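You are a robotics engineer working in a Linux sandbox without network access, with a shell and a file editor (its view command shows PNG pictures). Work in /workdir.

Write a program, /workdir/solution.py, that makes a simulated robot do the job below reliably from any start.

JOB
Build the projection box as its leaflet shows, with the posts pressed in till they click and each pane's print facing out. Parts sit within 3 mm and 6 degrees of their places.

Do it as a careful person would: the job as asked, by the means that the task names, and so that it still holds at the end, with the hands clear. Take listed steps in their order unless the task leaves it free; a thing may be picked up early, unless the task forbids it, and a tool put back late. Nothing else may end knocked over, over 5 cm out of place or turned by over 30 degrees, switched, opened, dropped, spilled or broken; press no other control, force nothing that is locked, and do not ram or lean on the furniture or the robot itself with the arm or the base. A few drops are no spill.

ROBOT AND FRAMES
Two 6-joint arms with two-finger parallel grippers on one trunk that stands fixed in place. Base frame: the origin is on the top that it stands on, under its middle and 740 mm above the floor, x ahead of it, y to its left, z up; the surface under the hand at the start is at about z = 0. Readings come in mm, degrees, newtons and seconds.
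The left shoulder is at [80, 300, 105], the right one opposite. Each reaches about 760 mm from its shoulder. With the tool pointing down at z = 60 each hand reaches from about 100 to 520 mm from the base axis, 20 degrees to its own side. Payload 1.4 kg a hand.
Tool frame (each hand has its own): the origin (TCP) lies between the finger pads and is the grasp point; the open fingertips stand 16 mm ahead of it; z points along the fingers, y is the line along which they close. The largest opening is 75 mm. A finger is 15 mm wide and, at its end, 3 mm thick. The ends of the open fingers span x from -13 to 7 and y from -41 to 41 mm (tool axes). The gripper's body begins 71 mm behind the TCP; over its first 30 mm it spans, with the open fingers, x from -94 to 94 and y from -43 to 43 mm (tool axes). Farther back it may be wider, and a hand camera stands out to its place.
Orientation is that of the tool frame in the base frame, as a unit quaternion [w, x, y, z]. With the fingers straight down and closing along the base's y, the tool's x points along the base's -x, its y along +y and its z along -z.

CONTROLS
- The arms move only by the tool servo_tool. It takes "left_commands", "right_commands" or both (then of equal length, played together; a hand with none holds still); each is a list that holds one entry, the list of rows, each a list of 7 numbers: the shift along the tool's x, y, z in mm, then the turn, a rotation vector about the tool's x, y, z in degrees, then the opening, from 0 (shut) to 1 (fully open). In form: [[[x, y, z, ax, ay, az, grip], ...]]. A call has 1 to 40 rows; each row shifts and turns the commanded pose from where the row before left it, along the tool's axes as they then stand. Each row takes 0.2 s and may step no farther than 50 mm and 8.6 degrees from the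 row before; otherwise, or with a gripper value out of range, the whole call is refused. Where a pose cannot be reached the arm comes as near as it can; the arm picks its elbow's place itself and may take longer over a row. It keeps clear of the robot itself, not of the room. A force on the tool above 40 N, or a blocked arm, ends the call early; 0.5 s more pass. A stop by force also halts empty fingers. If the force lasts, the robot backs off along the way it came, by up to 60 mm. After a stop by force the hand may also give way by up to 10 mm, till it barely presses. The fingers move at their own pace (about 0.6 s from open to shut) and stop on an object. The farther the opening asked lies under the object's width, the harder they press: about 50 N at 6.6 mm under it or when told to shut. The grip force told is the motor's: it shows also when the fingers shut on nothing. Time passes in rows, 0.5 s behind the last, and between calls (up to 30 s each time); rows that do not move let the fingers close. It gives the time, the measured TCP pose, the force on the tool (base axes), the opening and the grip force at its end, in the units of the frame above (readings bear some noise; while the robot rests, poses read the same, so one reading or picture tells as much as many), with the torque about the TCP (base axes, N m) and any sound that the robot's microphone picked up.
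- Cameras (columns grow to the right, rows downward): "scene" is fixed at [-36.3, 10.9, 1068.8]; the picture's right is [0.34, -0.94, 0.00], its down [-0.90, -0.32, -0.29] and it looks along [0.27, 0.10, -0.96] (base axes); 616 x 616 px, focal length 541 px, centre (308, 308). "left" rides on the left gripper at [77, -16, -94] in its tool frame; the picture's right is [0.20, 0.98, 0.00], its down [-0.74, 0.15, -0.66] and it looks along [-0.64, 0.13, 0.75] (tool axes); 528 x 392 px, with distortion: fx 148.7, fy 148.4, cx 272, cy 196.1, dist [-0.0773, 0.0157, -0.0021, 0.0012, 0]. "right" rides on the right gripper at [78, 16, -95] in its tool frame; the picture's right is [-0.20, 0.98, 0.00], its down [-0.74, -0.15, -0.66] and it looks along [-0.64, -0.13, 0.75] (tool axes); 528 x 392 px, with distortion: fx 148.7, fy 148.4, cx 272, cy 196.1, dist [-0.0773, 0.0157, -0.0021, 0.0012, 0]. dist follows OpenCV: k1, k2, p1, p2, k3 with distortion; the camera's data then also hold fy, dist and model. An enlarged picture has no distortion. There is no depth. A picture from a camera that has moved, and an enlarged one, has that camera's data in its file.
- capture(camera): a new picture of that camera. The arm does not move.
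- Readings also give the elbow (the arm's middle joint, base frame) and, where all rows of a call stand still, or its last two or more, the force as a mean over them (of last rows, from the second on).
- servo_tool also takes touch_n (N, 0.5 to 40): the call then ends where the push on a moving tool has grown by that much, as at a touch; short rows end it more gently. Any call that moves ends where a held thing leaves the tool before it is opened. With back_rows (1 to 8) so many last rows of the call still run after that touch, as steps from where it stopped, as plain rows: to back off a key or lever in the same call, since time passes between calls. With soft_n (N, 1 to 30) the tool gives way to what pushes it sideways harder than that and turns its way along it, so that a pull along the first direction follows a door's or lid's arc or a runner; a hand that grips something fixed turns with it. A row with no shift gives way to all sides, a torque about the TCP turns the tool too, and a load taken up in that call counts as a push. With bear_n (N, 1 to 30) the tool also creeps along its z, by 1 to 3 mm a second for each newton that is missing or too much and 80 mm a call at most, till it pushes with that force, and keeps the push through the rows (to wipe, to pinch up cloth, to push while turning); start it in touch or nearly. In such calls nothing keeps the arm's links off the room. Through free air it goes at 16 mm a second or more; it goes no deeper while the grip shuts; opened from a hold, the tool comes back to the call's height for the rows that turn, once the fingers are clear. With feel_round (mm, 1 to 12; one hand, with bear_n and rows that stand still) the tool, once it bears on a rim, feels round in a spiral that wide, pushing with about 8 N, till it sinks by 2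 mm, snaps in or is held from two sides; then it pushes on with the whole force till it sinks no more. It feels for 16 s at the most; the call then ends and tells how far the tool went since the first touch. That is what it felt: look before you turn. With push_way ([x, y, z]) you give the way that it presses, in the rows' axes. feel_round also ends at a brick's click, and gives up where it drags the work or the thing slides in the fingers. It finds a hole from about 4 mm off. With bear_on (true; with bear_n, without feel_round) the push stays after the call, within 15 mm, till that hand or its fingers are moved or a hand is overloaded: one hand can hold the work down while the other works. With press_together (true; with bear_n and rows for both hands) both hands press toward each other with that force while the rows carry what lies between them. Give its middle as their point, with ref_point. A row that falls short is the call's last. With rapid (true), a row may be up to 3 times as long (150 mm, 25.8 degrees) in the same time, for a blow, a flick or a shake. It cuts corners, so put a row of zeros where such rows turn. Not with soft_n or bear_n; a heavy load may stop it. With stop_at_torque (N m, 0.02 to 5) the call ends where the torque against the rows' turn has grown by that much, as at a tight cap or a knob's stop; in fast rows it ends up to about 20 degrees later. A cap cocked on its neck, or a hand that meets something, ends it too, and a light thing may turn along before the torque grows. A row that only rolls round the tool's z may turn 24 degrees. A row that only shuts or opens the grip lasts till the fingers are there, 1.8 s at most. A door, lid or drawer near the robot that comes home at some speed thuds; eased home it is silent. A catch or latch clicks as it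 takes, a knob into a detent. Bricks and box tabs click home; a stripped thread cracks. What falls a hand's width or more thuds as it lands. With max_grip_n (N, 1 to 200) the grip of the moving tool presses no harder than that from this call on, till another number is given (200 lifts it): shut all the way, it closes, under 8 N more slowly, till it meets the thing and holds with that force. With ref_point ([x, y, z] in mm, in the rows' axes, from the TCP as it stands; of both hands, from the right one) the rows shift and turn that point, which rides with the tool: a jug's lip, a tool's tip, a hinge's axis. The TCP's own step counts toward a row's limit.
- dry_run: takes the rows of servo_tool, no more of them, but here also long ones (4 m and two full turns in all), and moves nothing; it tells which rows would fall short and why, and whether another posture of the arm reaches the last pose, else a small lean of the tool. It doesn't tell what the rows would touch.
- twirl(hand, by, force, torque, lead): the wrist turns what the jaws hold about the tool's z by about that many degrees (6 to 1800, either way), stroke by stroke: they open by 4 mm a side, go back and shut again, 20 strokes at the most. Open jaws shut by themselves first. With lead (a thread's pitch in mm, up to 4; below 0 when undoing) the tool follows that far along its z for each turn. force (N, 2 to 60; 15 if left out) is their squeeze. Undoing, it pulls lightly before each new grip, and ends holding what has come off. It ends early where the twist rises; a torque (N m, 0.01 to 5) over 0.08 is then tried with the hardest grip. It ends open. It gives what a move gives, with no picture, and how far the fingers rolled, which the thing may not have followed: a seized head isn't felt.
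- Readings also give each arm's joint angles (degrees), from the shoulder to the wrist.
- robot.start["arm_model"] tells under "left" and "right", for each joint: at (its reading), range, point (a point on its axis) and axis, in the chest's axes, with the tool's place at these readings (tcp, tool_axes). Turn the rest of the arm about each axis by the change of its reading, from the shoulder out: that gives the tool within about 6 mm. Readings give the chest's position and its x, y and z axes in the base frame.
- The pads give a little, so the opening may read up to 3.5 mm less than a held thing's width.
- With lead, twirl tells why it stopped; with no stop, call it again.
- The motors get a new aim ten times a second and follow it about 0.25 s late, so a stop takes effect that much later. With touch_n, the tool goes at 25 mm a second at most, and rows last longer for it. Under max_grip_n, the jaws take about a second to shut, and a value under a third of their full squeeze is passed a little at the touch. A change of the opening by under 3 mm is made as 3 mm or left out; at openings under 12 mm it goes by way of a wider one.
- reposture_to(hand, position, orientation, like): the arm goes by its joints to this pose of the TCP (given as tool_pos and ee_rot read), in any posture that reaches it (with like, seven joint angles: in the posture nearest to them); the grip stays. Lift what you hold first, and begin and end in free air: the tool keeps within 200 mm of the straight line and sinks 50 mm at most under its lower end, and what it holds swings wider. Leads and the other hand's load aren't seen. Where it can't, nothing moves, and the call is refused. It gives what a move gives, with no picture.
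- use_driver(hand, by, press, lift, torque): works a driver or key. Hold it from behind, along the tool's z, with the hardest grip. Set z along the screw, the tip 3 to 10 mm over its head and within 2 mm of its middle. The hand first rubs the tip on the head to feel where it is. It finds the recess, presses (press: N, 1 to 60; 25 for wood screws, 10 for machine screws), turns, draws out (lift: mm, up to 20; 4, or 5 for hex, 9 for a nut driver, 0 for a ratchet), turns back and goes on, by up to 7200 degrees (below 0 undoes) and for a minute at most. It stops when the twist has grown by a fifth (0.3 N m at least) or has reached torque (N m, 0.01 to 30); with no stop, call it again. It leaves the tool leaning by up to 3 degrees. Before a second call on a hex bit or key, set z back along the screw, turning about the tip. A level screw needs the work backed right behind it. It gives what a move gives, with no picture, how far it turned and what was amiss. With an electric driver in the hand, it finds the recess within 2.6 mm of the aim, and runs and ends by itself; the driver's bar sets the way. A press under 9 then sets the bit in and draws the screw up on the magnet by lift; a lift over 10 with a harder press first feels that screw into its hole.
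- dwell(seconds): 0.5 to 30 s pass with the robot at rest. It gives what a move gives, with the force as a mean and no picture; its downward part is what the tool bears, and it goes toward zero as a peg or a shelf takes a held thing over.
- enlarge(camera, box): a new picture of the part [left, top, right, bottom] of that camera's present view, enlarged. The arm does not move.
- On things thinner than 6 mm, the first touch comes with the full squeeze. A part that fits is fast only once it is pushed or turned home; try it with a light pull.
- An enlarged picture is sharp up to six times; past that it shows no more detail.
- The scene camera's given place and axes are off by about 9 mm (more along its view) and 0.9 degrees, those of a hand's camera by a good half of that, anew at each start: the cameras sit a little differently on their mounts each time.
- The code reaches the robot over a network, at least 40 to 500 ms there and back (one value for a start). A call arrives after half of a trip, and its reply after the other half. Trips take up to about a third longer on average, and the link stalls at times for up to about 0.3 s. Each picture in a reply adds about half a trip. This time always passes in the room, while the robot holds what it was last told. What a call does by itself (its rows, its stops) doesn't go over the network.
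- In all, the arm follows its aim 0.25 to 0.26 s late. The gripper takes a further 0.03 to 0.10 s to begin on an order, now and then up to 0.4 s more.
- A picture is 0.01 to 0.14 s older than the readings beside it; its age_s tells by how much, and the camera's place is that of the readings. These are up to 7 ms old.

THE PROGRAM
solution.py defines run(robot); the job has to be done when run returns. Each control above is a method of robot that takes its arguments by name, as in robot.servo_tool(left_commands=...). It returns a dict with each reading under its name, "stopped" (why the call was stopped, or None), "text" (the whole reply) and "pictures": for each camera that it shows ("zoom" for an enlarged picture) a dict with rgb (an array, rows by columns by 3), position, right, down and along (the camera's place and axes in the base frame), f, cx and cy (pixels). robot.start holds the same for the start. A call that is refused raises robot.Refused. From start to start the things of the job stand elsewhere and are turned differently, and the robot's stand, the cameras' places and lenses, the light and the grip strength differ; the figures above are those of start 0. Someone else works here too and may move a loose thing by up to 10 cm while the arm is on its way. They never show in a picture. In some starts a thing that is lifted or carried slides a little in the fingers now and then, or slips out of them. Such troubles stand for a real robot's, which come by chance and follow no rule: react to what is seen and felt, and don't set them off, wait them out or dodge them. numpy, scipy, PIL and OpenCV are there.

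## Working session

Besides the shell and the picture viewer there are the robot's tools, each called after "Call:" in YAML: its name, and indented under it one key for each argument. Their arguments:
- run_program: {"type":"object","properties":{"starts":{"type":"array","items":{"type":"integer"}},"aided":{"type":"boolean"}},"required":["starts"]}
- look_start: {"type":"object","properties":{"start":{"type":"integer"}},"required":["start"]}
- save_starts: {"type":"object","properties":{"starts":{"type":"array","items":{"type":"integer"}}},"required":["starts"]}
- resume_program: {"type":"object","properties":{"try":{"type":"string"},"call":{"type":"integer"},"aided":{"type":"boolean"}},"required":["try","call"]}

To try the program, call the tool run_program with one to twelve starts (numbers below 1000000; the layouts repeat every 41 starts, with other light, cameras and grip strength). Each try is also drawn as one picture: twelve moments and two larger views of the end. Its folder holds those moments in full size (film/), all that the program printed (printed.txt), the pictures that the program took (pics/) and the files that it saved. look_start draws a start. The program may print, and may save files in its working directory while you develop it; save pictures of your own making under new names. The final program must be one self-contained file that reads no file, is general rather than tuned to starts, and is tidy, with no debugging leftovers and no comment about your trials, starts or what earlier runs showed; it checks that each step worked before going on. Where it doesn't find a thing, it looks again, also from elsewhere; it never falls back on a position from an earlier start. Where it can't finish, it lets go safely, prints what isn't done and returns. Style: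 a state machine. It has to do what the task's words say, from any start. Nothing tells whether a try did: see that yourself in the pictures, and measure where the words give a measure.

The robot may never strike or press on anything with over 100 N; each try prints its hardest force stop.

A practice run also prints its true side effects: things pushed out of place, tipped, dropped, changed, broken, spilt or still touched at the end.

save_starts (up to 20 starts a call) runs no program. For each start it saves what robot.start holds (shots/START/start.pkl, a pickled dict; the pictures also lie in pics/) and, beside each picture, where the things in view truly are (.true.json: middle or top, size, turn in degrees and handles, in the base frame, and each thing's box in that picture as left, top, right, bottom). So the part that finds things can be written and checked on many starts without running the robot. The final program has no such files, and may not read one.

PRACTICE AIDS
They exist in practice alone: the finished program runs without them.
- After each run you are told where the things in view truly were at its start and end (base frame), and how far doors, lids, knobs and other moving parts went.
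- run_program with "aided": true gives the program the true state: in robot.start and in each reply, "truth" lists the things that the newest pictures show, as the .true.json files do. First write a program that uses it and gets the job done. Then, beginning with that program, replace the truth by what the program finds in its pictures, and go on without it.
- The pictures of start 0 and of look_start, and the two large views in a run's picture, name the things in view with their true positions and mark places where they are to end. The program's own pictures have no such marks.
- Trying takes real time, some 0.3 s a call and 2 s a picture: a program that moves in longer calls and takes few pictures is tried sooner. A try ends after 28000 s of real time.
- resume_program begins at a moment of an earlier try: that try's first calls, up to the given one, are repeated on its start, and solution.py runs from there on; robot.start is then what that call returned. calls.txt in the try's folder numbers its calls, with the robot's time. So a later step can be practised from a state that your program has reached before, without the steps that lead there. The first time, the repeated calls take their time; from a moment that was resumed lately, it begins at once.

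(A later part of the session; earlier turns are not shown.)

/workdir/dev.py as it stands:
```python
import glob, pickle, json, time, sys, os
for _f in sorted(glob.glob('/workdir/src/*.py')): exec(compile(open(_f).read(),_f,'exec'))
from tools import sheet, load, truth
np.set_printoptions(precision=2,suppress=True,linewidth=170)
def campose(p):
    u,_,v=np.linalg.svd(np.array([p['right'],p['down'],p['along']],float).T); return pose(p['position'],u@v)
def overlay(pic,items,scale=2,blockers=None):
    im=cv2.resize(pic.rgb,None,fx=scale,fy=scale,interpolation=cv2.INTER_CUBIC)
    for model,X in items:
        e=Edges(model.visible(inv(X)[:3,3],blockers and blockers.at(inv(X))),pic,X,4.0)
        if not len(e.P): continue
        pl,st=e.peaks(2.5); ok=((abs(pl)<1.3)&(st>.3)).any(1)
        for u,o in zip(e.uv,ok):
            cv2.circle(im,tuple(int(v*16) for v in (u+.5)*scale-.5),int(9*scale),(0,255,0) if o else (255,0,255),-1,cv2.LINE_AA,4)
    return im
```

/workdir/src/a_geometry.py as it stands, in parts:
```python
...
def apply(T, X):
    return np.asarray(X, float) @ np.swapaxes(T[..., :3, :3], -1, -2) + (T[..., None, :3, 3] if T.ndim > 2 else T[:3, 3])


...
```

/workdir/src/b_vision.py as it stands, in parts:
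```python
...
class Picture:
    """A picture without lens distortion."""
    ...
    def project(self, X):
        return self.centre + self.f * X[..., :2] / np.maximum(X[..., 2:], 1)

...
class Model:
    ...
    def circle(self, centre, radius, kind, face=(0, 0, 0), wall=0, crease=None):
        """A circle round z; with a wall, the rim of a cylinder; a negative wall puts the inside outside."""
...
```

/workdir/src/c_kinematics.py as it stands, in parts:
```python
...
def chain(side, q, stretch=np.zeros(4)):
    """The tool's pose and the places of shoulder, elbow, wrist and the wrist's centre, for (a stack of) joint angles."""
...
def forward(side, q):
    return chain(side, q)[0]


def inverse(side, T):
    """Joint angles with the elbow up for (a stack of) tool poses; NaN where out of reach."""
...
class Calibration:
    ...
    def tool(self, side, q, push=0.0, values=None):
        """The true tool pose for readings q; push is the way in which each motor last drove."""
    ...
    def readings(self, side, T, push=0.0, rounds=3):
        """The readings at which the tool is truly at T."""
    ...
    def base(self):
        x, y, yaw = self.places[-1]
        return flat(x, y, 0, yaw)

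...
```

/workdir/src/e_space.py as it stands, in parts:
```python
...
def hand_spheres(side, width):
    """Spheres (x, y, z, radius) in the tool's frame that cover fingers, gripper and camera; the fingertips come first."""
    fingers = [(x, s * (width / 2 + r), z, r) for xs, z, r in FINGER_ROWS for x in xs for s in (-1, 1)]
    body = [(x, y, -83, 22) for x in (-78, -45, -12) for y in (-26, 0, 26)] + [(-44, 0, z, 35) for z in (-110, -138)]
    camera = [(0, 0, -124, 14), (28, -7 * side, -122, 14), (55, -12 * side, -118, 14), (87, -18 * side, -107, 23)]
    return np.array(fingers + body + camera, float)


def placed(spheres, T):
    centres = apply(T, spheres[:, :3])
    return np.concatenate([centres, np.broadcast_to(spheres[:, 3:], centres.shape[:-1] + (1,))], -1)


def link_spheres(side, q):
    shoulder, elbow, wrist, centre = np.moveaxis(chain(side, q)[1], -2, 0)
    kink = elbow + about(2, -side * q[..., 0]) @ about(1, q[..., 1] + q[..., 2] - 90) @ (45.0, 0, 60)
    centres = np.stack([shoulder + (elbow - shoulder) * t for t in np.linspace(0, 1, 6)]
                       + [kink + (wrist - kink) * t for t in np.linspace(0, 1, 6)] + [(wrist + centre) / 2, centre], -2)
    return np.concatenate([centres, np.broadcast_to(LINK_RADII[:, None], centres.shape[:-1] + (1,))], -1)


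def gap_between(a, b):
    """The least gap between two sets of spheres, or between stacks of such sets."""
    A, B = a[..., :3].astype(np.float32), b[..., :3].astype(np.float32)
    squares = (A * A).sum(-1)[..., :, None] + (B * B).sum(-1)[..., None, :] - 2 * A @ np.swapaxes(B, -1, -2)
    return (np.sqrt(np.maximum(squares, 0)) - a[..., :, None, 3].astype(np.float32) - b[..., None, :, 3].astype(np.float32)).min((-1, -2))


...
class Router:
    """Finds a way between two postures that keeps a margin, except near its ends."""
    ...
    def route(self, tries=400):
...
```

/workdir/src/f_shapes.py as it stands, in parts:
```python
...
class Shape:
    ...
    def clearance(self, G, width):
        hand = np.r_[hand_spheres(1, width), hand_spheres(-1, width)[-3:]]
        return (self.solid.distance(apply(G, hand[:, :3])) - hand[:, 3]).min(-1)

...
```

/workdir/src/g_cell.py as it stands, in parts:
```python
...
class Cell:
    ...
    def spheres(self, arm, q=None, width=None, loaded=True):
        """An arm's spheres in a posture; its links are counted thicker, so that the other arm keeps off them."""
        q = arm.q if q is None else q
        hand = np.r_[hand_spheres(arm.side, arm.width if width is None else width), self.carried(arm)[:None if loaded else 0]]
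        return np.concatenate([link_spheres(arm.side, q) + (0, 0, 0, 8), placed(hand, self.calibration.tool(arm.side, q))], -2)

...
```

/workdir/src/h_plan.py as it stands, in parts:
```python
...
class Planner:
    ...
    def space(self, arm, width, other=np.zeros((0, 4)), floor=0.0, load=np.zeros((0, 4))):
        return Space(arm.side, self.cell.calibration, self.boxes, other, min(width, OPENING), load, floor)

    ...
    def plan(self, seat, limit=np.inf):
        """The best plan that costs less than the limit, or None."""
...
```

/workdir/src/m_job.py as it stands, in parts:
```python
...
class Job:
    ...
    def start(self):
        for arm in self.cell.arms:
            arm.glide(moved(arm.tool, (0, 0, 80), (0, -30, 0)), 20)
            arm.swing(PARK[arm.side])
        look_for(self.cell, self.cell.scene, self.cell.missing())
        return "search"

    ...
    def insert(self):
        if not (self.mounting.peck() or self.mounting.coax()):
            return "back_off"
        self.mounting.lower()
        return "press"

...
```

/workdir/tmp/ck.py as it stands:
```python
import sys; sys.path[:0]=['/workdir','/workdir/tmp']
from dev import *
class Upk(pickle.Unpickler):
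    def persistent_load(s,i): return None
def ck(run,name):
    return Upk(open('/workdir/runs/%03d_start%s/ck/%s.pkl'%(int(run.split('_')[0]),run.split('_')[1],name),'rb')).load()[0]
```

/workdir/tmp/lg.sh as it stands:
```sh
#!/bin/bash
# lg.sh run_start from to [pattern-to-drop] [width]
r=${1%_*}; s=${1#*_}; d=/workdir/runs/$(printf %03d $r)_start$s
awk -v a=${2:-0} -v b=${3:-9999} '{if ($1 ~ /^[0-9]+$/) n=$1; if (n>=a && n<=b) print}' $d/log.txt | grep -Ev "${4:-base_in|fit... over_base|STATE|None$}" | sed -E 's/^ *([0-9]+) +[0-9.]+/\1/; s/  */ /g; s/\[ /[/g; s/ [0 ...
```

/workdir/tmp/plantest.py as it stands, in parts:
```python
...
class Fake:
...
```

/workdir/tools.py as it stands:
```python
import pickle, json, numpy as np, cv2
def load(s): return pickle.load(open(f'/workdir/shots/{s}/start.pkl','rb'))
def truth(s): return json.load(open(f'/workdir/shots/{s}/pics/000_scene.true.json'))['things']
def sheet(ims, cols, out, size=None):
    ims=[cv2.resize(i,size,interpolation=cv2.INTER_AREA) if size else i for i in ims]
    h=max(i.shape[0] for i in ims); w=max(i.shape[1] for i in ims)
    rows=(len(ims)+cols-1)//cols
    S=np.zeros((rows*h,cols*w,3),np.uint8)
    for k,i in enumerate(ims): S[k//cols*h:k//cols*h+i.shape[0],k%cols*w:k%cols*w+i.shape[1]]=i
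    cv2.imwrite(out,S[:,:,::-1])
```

```bash
cd /workdir; grep "text" runs/040_start9/log.txt | cut -c1-330 | tail -3; grep STATE runs/040_start9/log.txt | awk '{printf "%s:%s ",$1,$4}' | cut -c1-1500; echo; tmp/lg.sh 40_9 600 620 "None$|nudge|landing|STATE|base_in|fit... spot|fit... over_base" 150; cat src/e_space.py; sed -n 1,75p src/c_kinematics.py
```

```text
608 1540.7    text ["right hand out of reach, approached as far as the arm can: row 3 (row 3: the arm would meet the robot's body; short by 11.0 mm and 3.0 degrees)"]
613 1559.1    text ['the left forearm leant on something, up to 24 N']
616 1564.2    text ['the left forearm leant on something, up to 46 N', 'hardest press of base, trunk or arm so far: 32 N', 'stops so far: 1', 'stopped in row 11 (left hand): the arm was blocked; the commanded pose is now the measured one']
0:start 34:search 34:calibrate 77:search 412:choose 412:locate 417:pick 426:carry 426:present 433:align 452:insert 455:press 457:release 463:choose 463:locate 468:pick 477:carry 477:present 484:align 521:insert 523:press 526:recover 530:search 530:carry 530:present 537:align 551:insert 553:press 556:recover 559:search 559:carry 559:present 566:align 577:insert 579:press 581:recover 584:search 584:carry 584:present 591:align 605:insert 607:press 609:recover 612:search 612:carry 612:pass_on 

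601 over_base left [-1. 0.4 22.5] [-0.7 -0.4 60. ] sig [1.7 1.2 1.1 0.6 0.6 1.5]
601 gauge gaps [-0.7 0.2 22.8] rot [-0.1 -1. -0. ] F [0. -0. -1.] w 26.4
605 align True gaps [-1.7 -0. 23.4] rot [-0.3 -0.7 -0.3] F [-0. 0. -0.] w 26.8
606 peck True gaps [1.3 0.8 12.7] rot [-0. -3.6 -0.5] F [-0. -0. 0.] w 26.6
607 lower gaps [0.1 0.1 5.1] rot [-0.2 0.7 0. ] F [1. 0. 6.] w 26.4
608 text ["right hand out of reach, approached as far as the arm can: row 3 (row 3: the arm would meet the robot's body; short by 11.0 mm and 3.0 degr
609 PRINT Setback in the state 'press': a pose was not reached
609 TROUBLE drive:130 < press:209 < new:48 < press:175 < new:48 < press:167 < step:30 Trouble
612 fit407 in_hand r boss share 0.83 n 175 moved [0.2 -0.5 0.1 -1.2 -0.5 0. ] d 123
612 plan boss ([('r', 28, 29), ('l', 289, 120), ('r', 58, 0)], 7.2)
613 text ['the left forearm leant on something, up to 24 N']
615 fit408 in_hand r boss share 0.82 n 189 moved [0.7 -1. 0.3 -2.2 -1.7 0. ] d 121
616 text ['the left forearm leant on something, up to 46 N', 'hardest press of base, trunk or arm so far: 32 N', 'stops so far: 1', 'stopped in row 11
617 PRINT Setback in the state 'pass_on': stopped in row 11 (left hand): the arm was blocked; the commanded pose is now the measured one
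617 TROUBLE drive:130 < follow:156 < swing:172 < go:142 < travel:150 < approach:60 < hand_over:98 < pass_on:135 < step:30 Trouble


# ----------------------------------------------------------------------------- room for the arms

LINK_RADII = np.array([45, 42, 42, 42, 42, 45, 38, 38, 38, 38, 38, 45, 45, 48], float)
FINGER_ROWS = (((-10, -3.5, 3), 12, 4), ((-19, -9, 2), 2, 5.5), ((-29, -15, -1), -12, 8), ((-43, -23, -4), -28, 11),
               ((-82, -57, -32, -8), -52, 16))
TIPS = 18
CLUTTER = 28.0


def hand_spheres(side, width):
    """Spheres (x, y, z, radius) in the tool's frame that cover fingers, gripper and camera; the fingertips come first."""
    fingers = [(x, s * (width / 2 + r), z, r) for xs, z, r in FINGER_ROWS for x in xs for s in (-1, 1)]
    body = [(x, y, -83, 22) for x in (-78, -45, -12) for y in (-26, 0, 26)] + [(-44, 0, z, 35) for z in (-110, -138)]
    camera = [(0, 0, -124, 14), (28, -7 * side, -122, 14), (55, -12 * side, -118, 14), (87, -18 * side, -107, 23)]
    return np.array(fingers + body + camera, float)


def placed(spheres, T):
    centres = apply(T, spheres[:, :3])
    return np.concatenate([centres, np.broadcast_to(spheres[:, 3:], centres.shape[:-1] + (1,))], -1)


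def link_spheres(side, q):
    shoulder, elbow, wrist, centre = np.moveaxis(chain(side, q)[1], -2, 0)
    kink = elbow + about(2, -side * q[..., 0]) @ about(1, q[..., 1] + q[..., 2] - 90) @ (45.0, 0, 60)
    centres = np.stack([shoulder + (elbow - shoulder) * t for t in np.linspace(0, 1, 6)]
                       + [kink + (wrist - kink) * t for t in np.linspace(0, 1, 6)] + [(wrist + centre) / 2, centre], -2)
    return np.concatenate([centres, np.broadcast_to(LINK_RADII[:, None], centres.shape[:-1] + (1,))], -1)


def gap_between(a, b):
    """The least gap between two sets of spheres, or between stacks of such sets."""
    A, B = a[..., :3].astype(np.float32), b[..., :3].astype(np.float32)
    squares = (A * A).sum(-1)[..., :, None] + (B * B).sum(-1)[..., None, :] - 2 * A @ np.swapaxes(B, -1, -2)
    return (np.sqrt(np.maximum(squares, 0)) - a[..., :, None, 3].astype(np.float32) - b[..., None, :, 3].astype(np.float32)).min((-1, -2))


def own_gap(links, hand):
    """How far hand and wrist keep from their own arm."""
    return np.minimum(gap_between(np.concatenate([links[..., 11:, :], hand], -2), links[..., :5, :]) - 8,
                      gap_between(hand, links[..., 5:10, :]) + 5)


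def cubes(spheres, scale=0.8):
    return Boxes(pose(spheres[:, :3]), scale * spheres[:, 3:] * np.ones(3))


def tightness(value, least, scale):
    return np.where(value > least, 2.0 * np.exp(-(np.maximum(value, least) - least) / scale), np.inf)


class Space:
    """What one arm, with what it holds, can run into: boxes, the other arm's spheres, the table, low clutter and itself."""

    def __init__(self, side, calibration, boxes, other, width, load=np.zeros((0, 4)), floor=CLUTTER):
        self.side, self.calibration, self.boxes, self.other, self.floor = side, calibration, boxes, other, floor
        self.hand = np.r_[hand_spheres(side, width), load]
        self.bare = len(self.hand) - len(load)

    def clearance(self, q):
        q = np.nan_to_num(q, nan=90.0)
        links, hand = link_spheres(self.side, q), placed(self.hand, self.calibration.tool(self.side, q))
        spheres = np.concatenate([links[..., 3:, :], hand], -2)
        low = hand[..., 2] - hand[..., 3]
        gaps = [(self.boxes.distance(spheres[..., :3]) - spheres[..., 3]).min(-1), own_gap(links, hand),
                low[..., :TIPS].min(-1) - self.floor, low[..., TIPS:self.bare].min(-1) - CLUTTER,
                low[..., self.bare:].min(-1, initial=999) - self.floor, (links[..., 5:, 2] - links[..., 5:, 3]).min(-1) - CLUTTER]
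        if len(self.other):
            gaps.append(gap_between(spheres, self.other))
        return np.min(gaps, 0)


class Router:
    """Finds a way between two postures that keeps a margin, except near its ends."""

    WEIGHTS = np.array([7.0, 7.0, 6.0, 4.5, 3.5, 2.2])

    def __init__(self, space, start, goal, margin=25.0):
        self.space, self.ends, self.margin = space, np.array([start, goal]), margin
        self.slack = np.minimum(space.clearance(self.ends), margin) - 1.5

    def length(self, a, b):
        return norm((b - a) * self.WEIGHTS)

    def free(self, a, b):
        """How far the straight way from a to b is free, as a fraction."""
        t = np.linspace(0, 1, int(self.length(a, b) / 14) + 2)
        q = a + (b - a) * t[:, None]
        need = np.minimum((self.slack + 0.12 * self.length(q[:, None], self.ends)).min(1), self.margin)
        bad = self.space.clearance(q) < need
        return t[max(bad.argmax() - 2, 0)] if bad.any() else 1.0

    def route(self, tries=400):
        start, goal = self.ends
        if self.free(start, goal) == 1:
            return [goal]
        trees = [([start], [-1]), ([goal], [-1])]
        for k in range(tries):
            if k % 3:
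                q = self.ends[k % 2] + RANDOM.normal(size=6) * RANDOM.choice((60, 150, 300)) / self.WEIGHTS
            else:
                q = start + (goal - start) * RANDOM.random() + (0, -20, -20, 0, 0, 0) + RANDOM.normal(size=6) * 100 / self.WEIGHTS
            q = np.clip(q, np.maximum(LIMITS[:, 0] + 4, (-110, -60, 10, -80, 10, -114)), LIMITS[:, 1] - 4)
            for turn, (nodes, parents) in enumerate(trees[::1 if k % 2 else -1]):
                near = int(self.length(np.array(nodes), q).argmin())
                part = self.free(nodes[near], q)
                if part == 0:
                    break
                q = nodes[near] + (q - nodes[near]) * part
                nodes.append(q)
                parents.append(near)
                if turn == 1 and part == 1:
                    return self.shortened(self.branch(*trees[0])[::-1] + self.branch(*trees[1])[1:])[1:]
        return None

    @staticmethod
    def branch(nodes, parents):
        k, path = len(nodes) - 1, []
        while k >= 0:
            path.append(nodes[k])
            k = parents[k]
        return path

    def shortened(self, path):
        for _ in range(25):
            if len(path) > 2:
                i, j = np.sort(RANDOM.choice(len(path) - 1, 2, replace=False))
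                a, b = (path[k] + (path[k + 1] - path[k]) * RANDOM.random() for k in (i, j))
                if self.free(a, b) == 1:
                    path = path[:i + 1] + [a, b] + path[j + 1:]
        short, k = [path[0]], 0
        while k < len(path) - 1:
            k = next((j for j in range(len(path) - 1, k + 1, -1) if self.free(path[k], path[j]) == 1), k + 1)
            short.append(path[k])
        return short


# ----------------------------------------------------------------------------- the arms' kinematics

SIDES = {"left": 1, "right": -1}
LIMITS = np.array([[-148, 173], [-88, 118], [2, 175], [-88, 88], [2, 178], [-118, 118]], float)
UPPER_ARM, FOREARM, WRIST, HAND = np.array([[0, 0, 264], [245, 0, 60], [0, 0, -74], [44, 0, 166.3]])
SHOULDER = 20 * EX


def foot_of(side):
    return np.array([60.0, 300.0 * side, 105.0])


def chain(side, q, stretch=np.zeros(4)):
    """The tool's pose and the places of shoulder, elbow, wrist and the wrist's centre, for (a stack of) joint angles."""
    def link(R, v, more=0.0):
        return (R @ v) * (1 + np.asarray(more)[..., None] / norm(v))

    q = np.moveaxis(np.asarray(q, float), -1, 0)
    stretch = np.moveaxis(stretch, -1, 0)
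    R1 = about(2, -side * q[0])
    R4 = R1 @ about(1, q[1] + q[2] + q[3] - 180)
    R = R4 @ about(0, side * (q[4] - 90)) @ about(2, side * q[5]) @ DOWN
    shoulder = foot_of(side) + link(R1, SHOULDER)
    elbow = shoulder + link(R1 @ about(1, q[1]), UPPER_ARM, stretch[0])
    wrist = elbow + link(R1 @ about(1, q[1] + q[2] - 90), FOREARM, stretch[1])
    centre = wrist + link(R4, WRIST, stretch[2])
    return pose(centre + link(R, HAND, stretch[3]), R), np.stack([shoulder, elbow, wrist, centre], -2)


def forward(side, q):
    return chain(side, q)[0]


def inverse(side, T):
    """Joint angles with the elbow up for (a stack of) tool poses; NaN where out of reach."""
    R = T[..., :3, :3]
    centre = T[..., :3, 3] - R @ HAND - foot_of(side)
    swing = np.arctan2(centre[..., 1], centre[..., 0]) / DEG
    M = about(2, -swing) @ R @ DOWN
    sway = np.arcsin(np.clip(-M[..., 1, 2], -1, 1)) / DEG
    pitch = np.arctan2(M[..., 0, 2], M[..., 2, 2])
    roll = np.arctan2(M[..., 1, 0], M[..., 1, 1]) / DEG
    x = norm(centre[..., :2]) - SHOULDER[0] - WRIST[2] * np.sin(pitch)
    z = centre[..., 2] - WRIST[2] * np.cos(pitch)
    a, b = norm(UPPER_ARM), norm(FOREARM)
    cosine = (x * x + z * z - a * a - b * b) / (2 * a * b)
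    bend = np.arccos(np.where(abs(cosine) <= 1, cosine, np.nan))
    lean = (np.arctan2(x, z) - np.arctan2(b * np.sin(bend), a + b * cosine)) / DEG
    elbow = (bend + np.arctan2(FOREARM[2], FOREARM[0])) / DEG
    return np.stack([-side * swing, lean, elbow, wrap(pitch / DEG - lean - elbow + 180), 90 + side * sway, side * roll], -1)


def room(q):
    """Degrees to the nearest joint limit."""
    return np.nan_to_num(np.minimum(q - LIMITS[:, 0], LIMITS[:, 1] - q).min(-1), nan=-999)


def jacobian(side, q):
    """The tool's twist, in its own frame, per degree of each joint."""
    return twist(inv(forward(side, q)) @ forward(side, q + 0.01 * np.eye(6))).T / 0.01


def gravity(side, q):
    """The torques (N m) that the arm's own weight puts on its joints, roughly."""
    T, points = chain(side, q)
    shoulder, elbow, wrist, centre = np.moveaxis(points, -2, 0)
    masses = [((shoulder + elbow) / 2, 1.3), ((elbow + wrist) / 2, 1.0), ((wrist + centre) / 2, 0.4),
              (centre + T[..., :3, :3] @ (10, 0, 60), 0.9)]
    across = about(2, -side * q[..., 0])[..., 1]
    axes = [(shoulder, across, 0), (elbow, across, 1), (wrist, across, 2),
            (centre, side * np.cross(across, unit(wrist - centre)), 3), (centre, -side * T[..., :3, 2], 3)]
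    torques = [sum((np.cross(c - p, -0.00981 * m * EZ) * axis).sum(-1) for c, m in masses[k:]) for p, axis, k in axes]
    return np.stack([0 * torques[0]] + torques, -1)
```

```bash
cd /workdir; grep " spot" runs/040_start9/log.txt | grep -v "fit" | grep -v None | cut -c1-80; grep " spot" runs/040_start9/log.txt | grep None | awk '{print $5}' | sort | uniq -c; grep -h "leant" runs/04*/log.txt runs/039*/log.txt | cut -c1-100; ls runs/040_start9/film runs/040_start9/pics | tail -3; python - <<'EOF'
import sys; sys.path.insert(0,'/workdir/tmp')
from ck import *
j=ck('40_9','612_pass_on'); c=j.cell
print([ (a.name,a.q.round()) for a in c.arms]); print(c.leaflet.T); print(j.plan.meetings[0])
EOF
tail -8 runs/040_start9/calls.txt | cut -c1-200
```

```text
  8   14.7  spot scene leaflet 1.00 (-22 7 -2, 0 0)
  9   14.7  spot scene base 0.99 (-8 10 0, 0 0)
 18   14.7  spot scene blue pane 0.79 (-7 9 0, 0 0)
 19   14.7  spot scene green pane 0.80 (-8 9 0, 0 0)
 22   14.7  spot scene post 0.88 (-8 8 0, 0 0)
 26   14.7  spot scene post 0.88 (-7 8 0, 0 0)
 30   14.7  spot scene post 0.84 (-7 8 0, 0 0)
 77  206.9  spot scene base 0.99 (-8 10 0, 0 0)
144  368.9  spot left top 0.86 (-3 9 2, 0 0)
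327  891.2  spot left block 0.98 (-1 1 0, 1 0)
328  891.2  spot left boss 0.98 (-2 0 4, 0 0)
412 1144.9  spot right post 0.87 (10 0 1, 1 0)
     20 block
     20 boss
     34 post
      6 top
613 1559.1    text ['the left forearm leant on something, up to 24 N']
616 1564.2    text ['the left forearm leant on something, up to 46 N', 'hardest press of base, trunk
664_zoom.png
667_zoom.json
667_zoom.png
[('left', array([ 48.,  -0., 124.,   9.,  69.,  64.])), ('right', array([ 24., -32., 131.,  49.,  92.,   7.]))]
[[   1.     -0.01   -0.01  477.95]
 [   0.01    1.      0.01 -185.18]
 [   0.01   -0.01    1.     -1.17]
 [   0.      0.      0.      1.  ]]
[[ -0.92  -0.15   0.36 361.9 ]
 [ -0.36  -0.    -0.93  40.49]
 [  0.14  -0.99  -0.05 289.37]
 [  0.     0.     0.     1.  ]]
610 1543.9 s dwell
611 1547.9 s servo_tool
612 1548.2 s enlarge
613 1559.1 s servo_tool
614 1560.1 s reposture_to
615 1560.4 s enlarge
616 1564.2 s servo_tool
617 1565.2 s reposture_to
```

View /workdir/runs/040_start9/film.png

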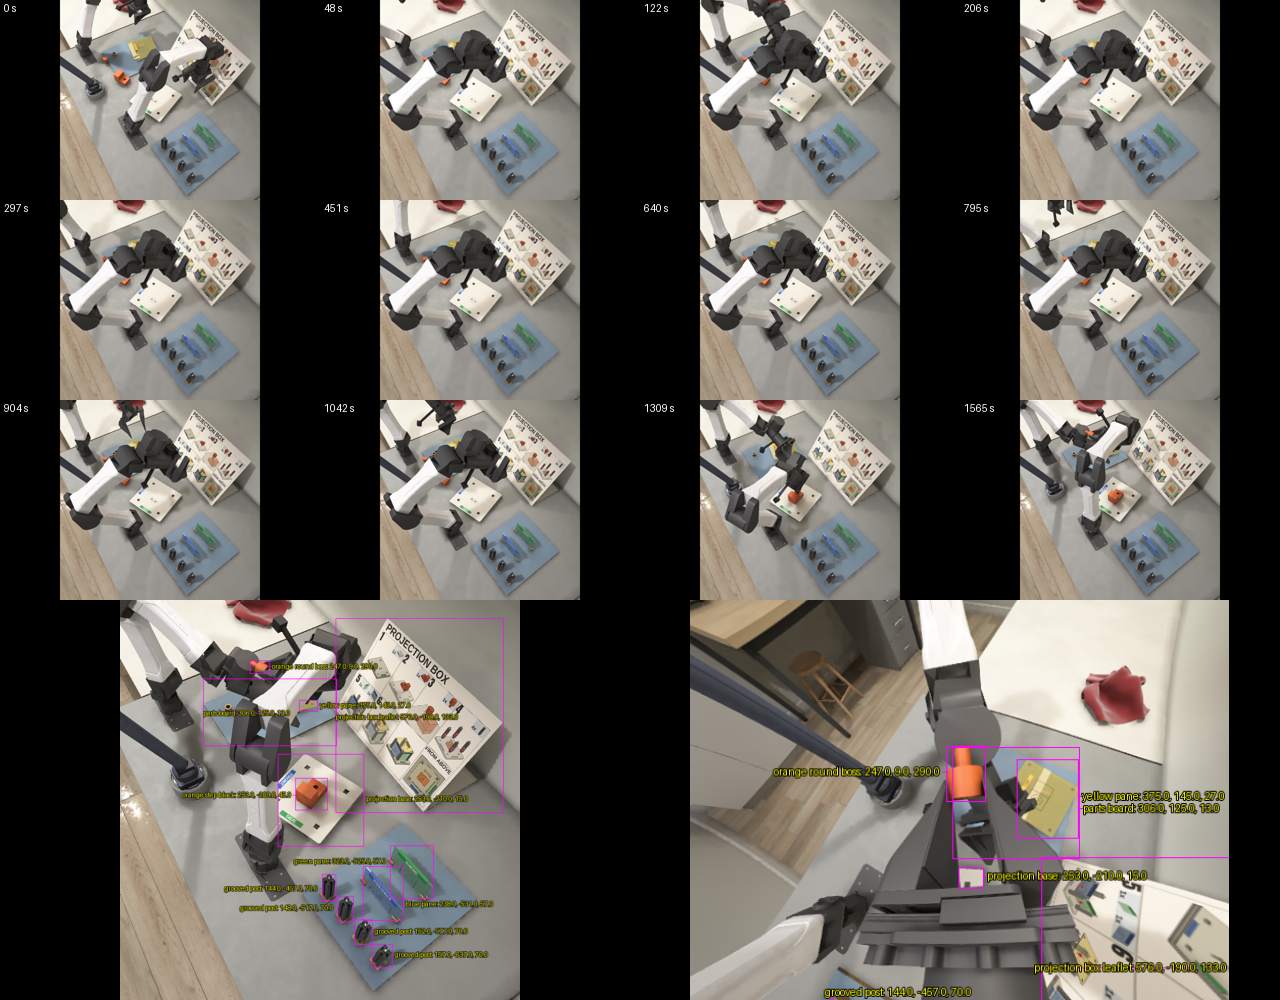

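```bash
cd /workdir; ls runs/040_start9/pics | tail -8 | tr '\n' ' '; ls runs/040_start9 | tr '\n' ' '; python - <<'EOF'
import sys; sys.path.insert(0,'/workdir/tmp')
from ck import *
j=ck('40_9','612_pass_on'); c=j.cell; L,R=c.arms
T=j.plan.meetings[0]; q=R.readings(T@inv(R.hold)); print('goal q',q.round(1),'cam',(c.calibration.tool(-1,q)@R.mount)[:3,3])
for f in sorted(glob.glob('runs/040_start9/pics/66*_zoom.json'))[-2:]: print(f,json.load(open(f)))
sp=c.space(R); print('clear at goal',sp.clearance(q),'start',sp.clearance(R.q), 'gap',gap_between(c.spheres(R,q),c.spheres(L)))
print('L tool',L.tool[:3,3],'R tool',R.tool[:3,3], 'left chain',chain(1,L.q)[1].round())
print('right chain at goal',chain(-1,q)[1].round())
EOF
```

```text
651_zoom.json 651_zoom.png 652_zoom.json 652_zoom.png 664_zoom.json 664_zoom.png 667_zoom.json 667_zoom.png calls.txt ck film film.png fits log.txt pics printed.txt solution.py goal q [ 22.6  16.9  76.3  59.   31.5 102. ] cam [358.95 -25.72 393.13]
runs/040_start9/pics/664_zoom.json {'position': [146.5, -228.2, 161.8], 'right': [-0.1256, 0.9801, 0.1534], 'down': [0.3222, -0.1059, 0.9407], 'along': [0.9383, 0.1676, -0.3026], 'f': 742.3, 'cx': 267.0, 'cy': 306.8, 'age_s': 0.023}
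runs/040_start9/pics/667_zoom.json {'position': [346.2, -58.9, 410.6], 'right': [0.9713, 0.2358, -0.0312], 'down': [0.2127, -0.9198, -0.3299], 'along': [-0.1064, 0.3138, -0.9435], 'f': 739.4, 'cx': 269.8, 'cy': 311.5, 'age_s': 0.022}
clear at goal 42.084716796875 start 16.761323928833008 gap 42.084717
L tool [264.74 -51.75 109.62] R tool [ 262.18 -201.95  122.74] left chain [[ 73. 285. 105.]
 [ 73. 285. 369.]
 [233. 111. 282.]
 [269.  70. 232.]]
right chain at goal [[  78. -292.  105.]
 [ 149. -263.  358.]
 [ 378. -167.  404.]
 [ 410. -154.  338.]]
```

```bash
cd /workdir; ls runs/040_start9/film; python - <<'EOF'
import cv2,glob,numpy as np
from tools import sheet
fs=sorted(glob.glob('runs/040_start9/film/*'))
print(fs[-3:])
a=cv2.imread([f for f in fs if 'scene' in f or True][-1])[:,:,::-1]; print(a.shape)
ims=[cv2.imread(f)[:,:,::-1] for f in fs if cv2.imread(f) is not None and cv2.imread(f).shape[0]==cv2.imread(f).shape[1]]
b=cv2.resize(ims[-1][:330,:440],None,fx=1.8,fy=1.8,interpolation=cv2.INTER_CUBIC)
z=cv2.imread('runs/040_start9/pics/667_zoom.png')[:,:,::-1]
z=cv2.resize(z,(int(z.shape[1]*b.shape[0]/z.shape[0]),b.shape[0]))
cv2.imwrite('tmp/v.png',np.hstack([b,z])[:,:,::-1])
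EOF
```

```text
00_0s.png
01_48s.png
02_122s.png
03_206s.png
04_297s.png
05_451s.png
06_640s.png
07_795s.png
08_904s.png
09_1042s.png
10_1309s.png
11_1565s.png
['runs/040_start9/film/09_1042s.png', 'runs/040_start9/film/10_1309s.png', 'runs/040_start9/film/11_1565s.png']
(400, 640, 3)Traceback (most recent call last):
  File "<stdin>", line 7, in <module>
IndexError: list index out of range
```

View /workdir/tmp/v.png

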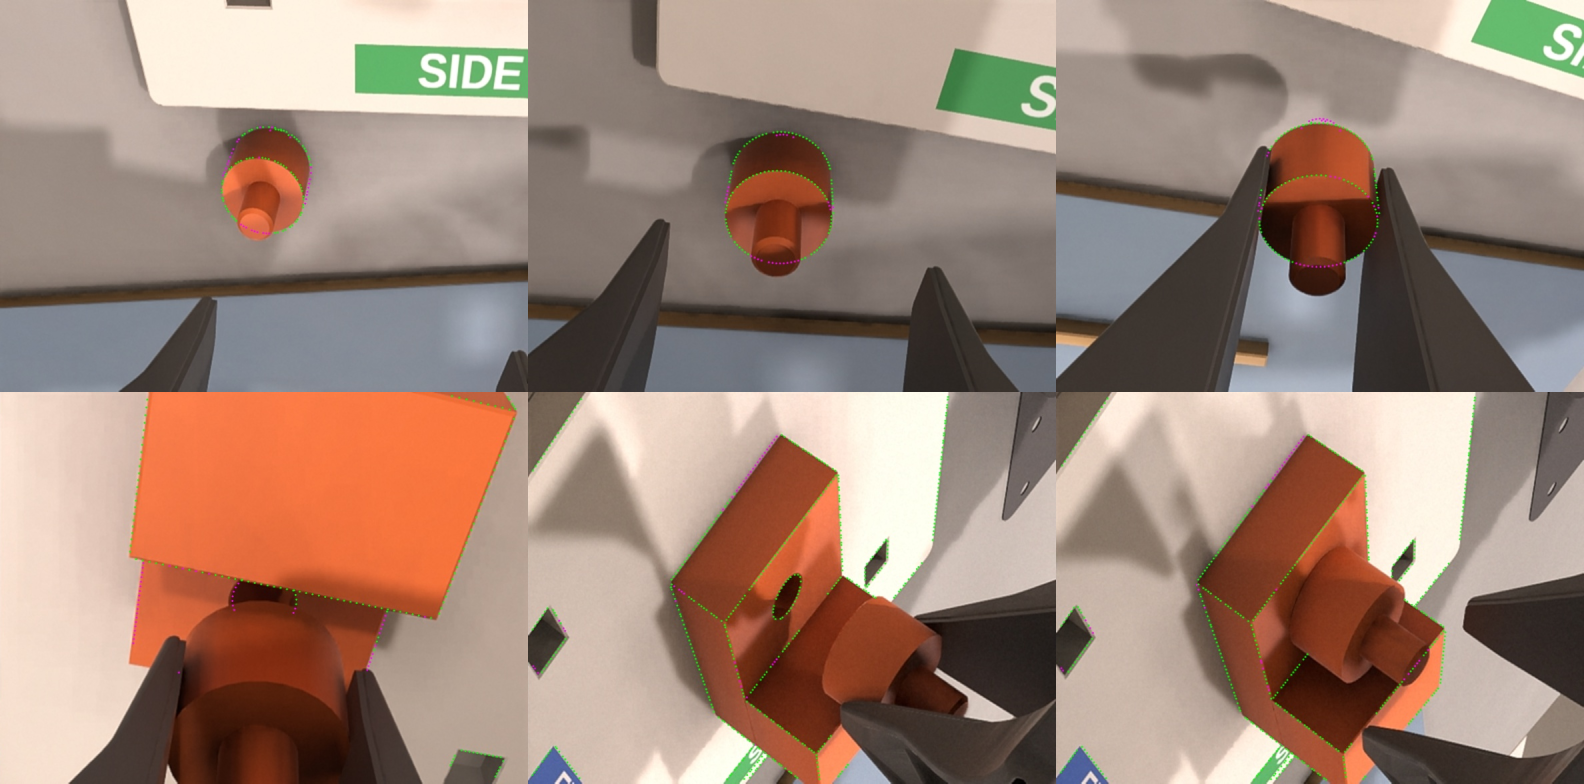

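```bash
cd /workdir; python - <<'EOF'
import cv2,glob,numpy as np
a=cv2.imread('runs/040_start9/film/11_1565s.png')[:230,120:440]
b=cv2.resize(a,None,fx=2.4,fy=2.4,interpolation=cv2.INTER_CUBIC)
z=cv2.imread('runs/040_start9/pics/667_zoom.png')
z=cv2.resize(z,(int(z.shape[1]*b.shape[0]/z.shape[0]),b.shape[0]))
cv2.imwrite('tmp/v.png',np.hstack([b,z]))
EOF
```

```text
(no output)
```

View /workdir/tmp/v.png

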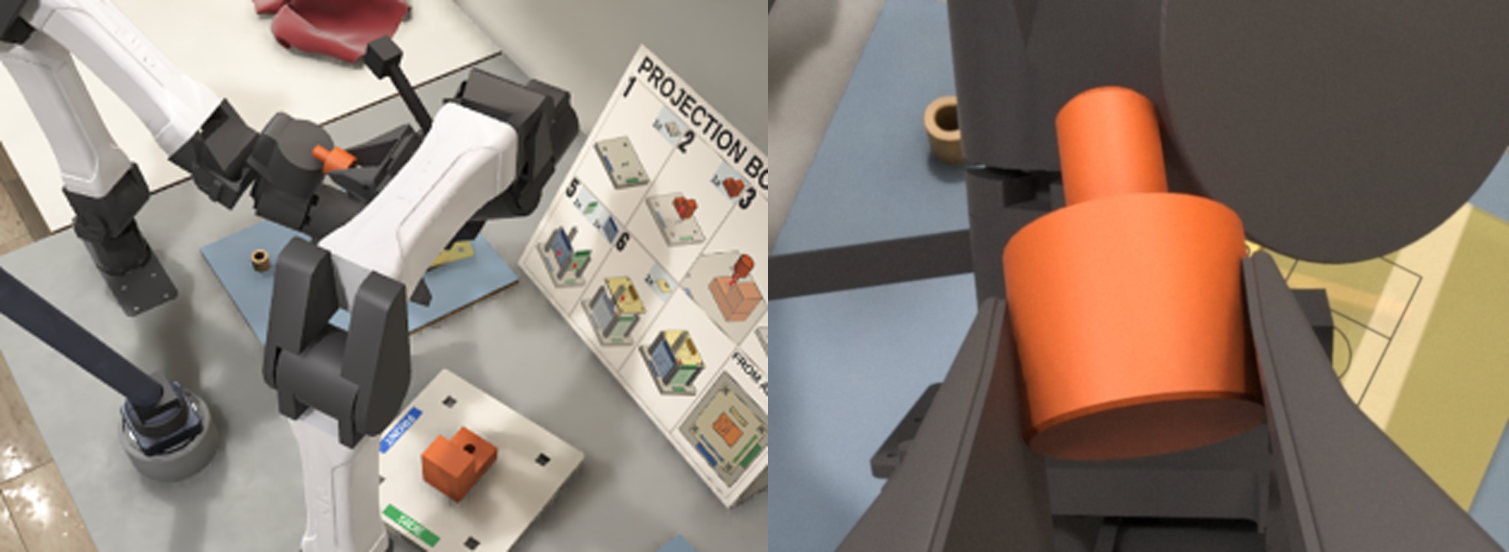

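```bash
cd /workdir; python - <<'EOF'
import sys; sys.path.insert(0,'/workdir/tmp')
from ck import *
j=ck('40_9','612_pass_on'); c=j.cell; L,R=c.arms
T=j.plan.meetings[0]; q=R.readings(T@inv(R.hold)); sp=c.space(R)
print('aim-q',(R.aim-R.q).round(1), (L.aim-L.q).round(1), 'load',R.load.name)
for k in range(3):
    ro=Router(sp,R.q,q,25); p=ro.route(500)
    if p is None: print(None); continue
    pts=np.concatenate([np.linspace(a,b,12) for a,b in zip([R.q]+p[:-1],p)])
    print(len(p),sp.clearance(pts).round())
    print(' gap other',gap_between(np.array([c.spheres(R,v) for v in pts]),c.spheres(L)).round())
print(link_spheres(1,L.q).round())
print(L.reply['left_joint angles'],L.reply['left_elbow'],R.reply['right_joint angles'],R.reply['text'][:0])
for n in ('609_recover','584_present','591_align'):
    j=ck('40_9',n); R=j.cell.arms[1]; print(n,(R.aim-R.q).round(1),R.q.round(), R.reply['text'][-300:] if n[0]=='6' else '')
EOF
sed -n '603,613p' runs/040_start9/calls.txt
```

```text
aim-q [-0.2 -0.4 -0.4  0.3 -0.  -0. ] [ 0.  -0.  -0.   0.1  0.   0. ] load boss
3 [17. 30. 45. 59. 55. 46. 41. 37. 33. 29. 27. 30. 30. 30. 29. 29. 29. 29. 29. 28. 28. 28. 28. 28. 28. 25. 28. 26. 28. 32. 29. 27. 28. 31. 36. 42.]
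 gap other [82. 77. 70. 62. 55. 46. 41. 37. 33. 29. 27. 30. 30. 30. 29. 29. 29. 29. 29. 28. 28. 28. 28. 28. 28. 25. 28. 26. 28. 32. 29. 27. 28. 31. 36. 42.]
2 [17. 34. 53. 48. 39. 34. 30. 27. 38. 55. 69. 75. 75. 69. 64. 58. 53. 49. 45. 42. 40. 40. 40. 42.]
 gap other [82. 72. 60. 48. 39. 34. 30. 27. 38. 55. 69. 75. 75. 69. 64. 58. 53. 49. 45. 42. 40. 40. 40. 42.]
4 [17. 28. 37. 44. 52. 60. 68. 76. 85. 90. 92. 95. 95. 85. 75. 63. 52. 43. 36. 32. 32. 32. 35. 41. 41. 39. 39. 35. 31. 28. 26. 26. 28. 31. 36. 42. 42. 42. 41. 41. 41. 41.
 41. 41. 41. 41. 42. 42.]
 gap other [82. 83. 83. 83. 82. 81. 83. 85. 87. 90. 92. 95. 95. 85. 75. 63. 52. 43. 36. 32. 32. 32. 35. 41. 41. 39. 39. 35. 31. 28. 26. 26. 28. 31. 36. 42. 42. 42. 41. 41. 41. 41.
 41. 41. 41. 41. 42. 42.]
[[ 73. 285. 105.  45.]
 [ 73. 285. 158.  42.]
 [ 73. 285. 211.  42.]
 [ 73. 285. 263.  42.]
 [ 73. 285. 316.  42.]
 [ 73. 285. 369.  45.]
 [121. 233. 394.  38.]
 [143. 209. 371.  38.]
 [166. 184. 349.  38.]
 [188. 160. 327.  38.]
 [211. 135. 304.  38.]
 [233. 111. 282.  45.]
 [251.  90. 257.  45.]
 [269.  70. 232.  48.]]
[47.6, -0.1, 0.0, 124.0, 8.9, 69.1, 64.0] [73.0, 284.8, 368.9] [24.4, -32.2, 0.0, 131.4, 48.6, 91.5, 7.4] 
609_recover [ 0.  -0.   0.1  0.1  0.1 -0.2] [ 25. -32. 145.  35.  92.   8.] ce: [-0.6, -0.9, 1.3]
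right_wrist_torque: [0.04, 0.05, 0.01]
right_width: 26.4
right_finger_force: 48.9
right_joint angles: [24.5, -32.2, 0.0, 144.6, 34.8, 91.6, 7.5]
right_elbow: [-49.9, -349.9, 329.0]
chest position: [0.0, 0.0, 104.9]
chest axes: [[1.0, 0.0, 0.0], [0.0, 1.0, 0.0], [0.0, 0.0, 1.0]]
584_present [-0.2 -0.3 -0.3  0.1  0.  -0.1] [ 24. -31. 130.  50.  91.   7.] 
591_align [ 0.  0. -0. -0.  0. -0.] [ 24. -31. 138.  42.  91.   7.] 
603 1532.3 s servo_tool
604 1533.9 s servo_tool
605 1535.5 s servo_tool
606 1537.3 s servo_tool
607 1539.2 s servo_tool
608 1540.7 s servo_tool
609 1541.6 s reposture_to
610 1543.9 s dwell
611 1547.9 s servo_tool
612 1548.2 s enlarge
613 1559.1 s servo_tool
```

```bash
cd /workdir; python - <<'EOF'
import sys; sys.path.insert(0,'/workdir/tmp')
from ck import *
j=ck('40_9','612_pass_on'); c=j.cell; L,R=c.arms
T=j.plan.meetings[0]; q=R.readings(T@inv(R.hold))
C0=campose(json.load(open('runs/040_start9/pics/664_zoom.json'))); C1=campose(json.load(open('runs/040_start9/pics/667_zoom.json')))
m=inv(forward(-1,R.q))@C0
q1=inverse(-1,C1@inv(m)); print('goal',q.round(1),'reached',q1.round(1),'diff',(q1-q).round(1))
print('tool goal',forward(-1,q)[:3,3],'reached',forward(-1,q1)[:3,3],'calibrated reached',c.calibration.tool(-1,q1)[:3,3])
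print('gap at reached',gap_between(c.spheres(R,q1),c.spheres(L)), 'boss',apply(c.calibration.tool(-1,q1)@R.hold,np.array([[0,0,-18.],[0,0,11]])))
print('cal L',c.calibration.values[1][:6],'R',c.calibration.values[-1][:6])
print('L read tool',forward(1,L.q)[:3,3],'cal',L.tool[:3,3]); print('R read',forward(-1,q)[:3,3],'cal',c.calibration.tool(-1,q)[:3,3])
print('base',c.calibration.base()[:3,3])
EOF
sed -n '76,170p' src/c_kinematics.py
```

```text
goal [ 22.6  16.9  76.3  59.   31.5 102. ] reached [21.1 13.9 78.3 76.7 30.3 93.2] diff [-1.5 -3.   1.9 17.7 -1.3 -8.8]
tool goal [375.99   9.54 298.03] reached [332.59 -17.31 294.85] calibrated reached [323.98  -8.58 292.55]
gap at reached 20.189095 boss [[310.09  28.1  286.76]
 [321.78   1.59 285.47]]
cal L [-0.74  0.19 -0.09  2.26  1.57 -2.97] R [ 1.28  0.08  0.04 -1.21  0.01 -4.06]
L read tool [259.29 -61.27 121.41] cal [264.74 -51.75 109.62]
R read [375.99   9.54 298.03] cal [366.53  19.53 295.35]
base [ 255.02 -205.03    0.  ]


class Calibration:
    """Learns from sightings of the base where the hands and their cameras truly are for given readings."""

    # Per arm: joint zeros, sag per N m, backlash, gear error, the foot's pose, the camera's mount, link lengths.
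    MEAN = np.r_[np.zeros(6), 0, 0.08, 0.08, 0.35, 0.5, 0.3, -0.17, -0.06, -0.02, -0.03, -0.06, -0.07, np.zeros(22)]
    SIGMA = np.r_[2.5, 1.5, 1.5, 3.5, 2.5, 4.0, 0.01, 0.06, 0.12, 0.15, 0.4, 0.6, np.full(6, 0.05), np.full(6, 0.3),
                  2, 2, 2, 0.4, 0.8, 0.5, 4, 4, 8, 0.4, 0.4, 0.4, 1.5, 1.5, 1.0, 1.0]
    N = len(MEAN)

    def __init__(self, mounts):
        self.mounts = mounts
        self.forget()

    def forget(self):
        self.values = {side: self.MEAN.copy() for side in self.mounts}
        self.covs = {side: np.diag(self.SIGMA ** 2) for side in self.mounts}
        self.sightings = []
        self.places = []

    def tool(self, side, q, push=0.0, values=None):
        """The true tool pose for readings q; push is the way in which each motor last drove."""
        v = self.values[side] if values is None else values
        q = np.asarray(q, float)
        true = q + v[..., :6] + v[..., 6:12] * gravity(side, q) + v[..., 12:18] * push \
            + v[..., 18:24] * (q - (0, 0, 90, 45, 90, 0)) / 60
        foot = pose(foot_of(side))
        return foot @ step(v[..., 24:30]) @ inv(foot) @ chain(side, true, v[..., 36:])[0]

    def mount(self, side, values=None):
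        return self.mounts[side] @ step((self.values[side] if values is None else values)[..., 30:36])

    def readings(self, side, T, push=0.0, rounds=3):
        """The readings at which the tool is truly at T."""
        wanted = inverse(side, T)
        q = wanted - self.values[side][:6]
        for _ in range(rounds):
            good = np.isfinite(q).all(-1, keepdims=True)
            q = np.where(good, q + wanted - inverse(side, self.tool(side, np.where(good, q, 90.0), push)), np.nan)
        return q

    def _cameras(self, side, q, push):
        """The camera's poses, and their twists per parameter."""
        values = self.values[side] + np.r_[np.zeros((1, self.N)), np.diag(self.SIGMA) * 1e-3]
        C = self.tool(side, q[:, None], push[:, None], values) @ self.mount(side, values)
        J = twist((inv(C[:, :1]) @ C[:, 1:]).reshape(-1, 4, 4)).reshape(len(q), self.N, 6)
        return C[:, 0], np.swapaxes(J, 1, 2) / (self.SIGMA * 1e-3)

    def doubt(self, side, q):
        """Covariance of the camera's pose, in its own frame."""
        J = self._cameras(side, q[None], np.zeros((1, 6)))[1][0]
        return J @ self.covs[side] @ J.T + carry(spread(0.8, 0.25), inv(self.mounts[side]))

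    def new_place(self, B):
        """The base stands somewhere new from here on."""
        self.places.append(np.array([B[0, 3], B[1, 3], yaw_of(B)]))

    def base(self):
        x, y, yaw = self.places[-1]
        return flat(x, y, 0, yaw)

    def learn(self, side, q, push, found):
        """Adds a fit of the base and solves for both arms and all places of the base together."""
        self.sightings.append((side, q, push, found.X, found.cov, len(self.places) - 1))
        first = {s: k * self.N for k, s in enumerate(self.values)}
        size = 2 * self.N + 3 * len(self.places)
        for _ in range(4):
            H, g = np.eye(size) * 1e-6, np.zeros(size)
            for s, k in first.items():
                own = slice(k, k + self.N)
                H[own, own] += np.diag(self.SIGMA ** -2.0)
                g[own] += (self.MEAN - self.values[s]) / self.SIGMA ** 2
                mine = [m for m in self.sightings if m[0] == s]
                cameras = zip(*self._cameras(s, *(np.array([m[i] for m in mine]) for i in (1, 2)))) if mine else ()
                for (_, _, _, X, cov, place), (C, JC) in zip(mine, cameras):
                    x, y, yaw = self.places[place]
                    B = flat(x, y, 0, yaw)
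                    error = twist(inv(B) @ C @ X)
                    J = np.zeros((6, size))
                    J[:, own] = -adjoint(inv(X)) @ JC
                    column = 2 * self.N + 3 * place
                    J[:3, column:column + 2], J[5, column + 2] = B[:2, :3].T, 1
                    W = np.linalg.inv(cov + carry(spread(0.5, 0.12), inv(self.mounts[s] @ X)))
                    W /= 1 + error @ W @ error / 40 * (len(mine) > 3)
                    H += J.T @ W @ J
                    g += J.T @ W @ error
            cov = np.linalg.inv(H)
            change = cov @ g
            for s, k in first.items():
                self.values[s] = self.values[s] + change[k:k + self.N]
                self.covs[s] = cov[k:k + self.N, k:k + self.N]
            self.places = list(np.array(self.places) + change[2 * self.N:].reshape(-1, 3))
            if abs(change).max() < 0.05:
                break
```

```bash
cd /workdir; cat > tmp/x2.py <<'EOF'
import sys; sys.path.insert(0,'/workdir/tmp')
from plantest import *
ims=[]
for s,side in ((0,1),(0,-1),(9,-1),(3,1),(14,1),(33,-1)):
    job=Job(Fake(s)); c=job.cell; p=Picture(c.robot.start['pictures']['scene']); C=c.scene.camera
    a=c.arms[side<0]; k=4
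    im=cv2.resize(p.rgb,None,fx=k,fy=k,interpolation=cv2.INTER_CUBIC); im=np.clip(255*(im/255.)**0.6,0,255).astype(np.uint8)
    S=np.r_[link_spheres(a.side,a.q),placed(hand_spheres(a.side,75),a.tool)[-15:]]
    X=apply(inv(C),S[:,:3]); uv=(p.project(X)+.5)*k
    for n,(u,x,r) in enumerate(zip(uv,X,S[:,3])): cv2.circle(im,tuple(int(v) for v in u),int(r*p.f[0]/x[2]*k),(0,200,0) if n<len(S)-15 else (255,0,255),1,cv2.LINE_AA)
    m=uv[12].astype(int)+300; im=cv2.copyMakeBorder(im,300,300,300,300,cv2.BORDER_CONSTANT)
    ims.append(im[max(m[1]-280,0):m[1]+280,max(m[0]-280,0):m[0]+280])
sheet(ims,3,'/workdir/tmp/v.png',(480,480))
EOF
python tmp/x2.py
```

```text
(no output)
```

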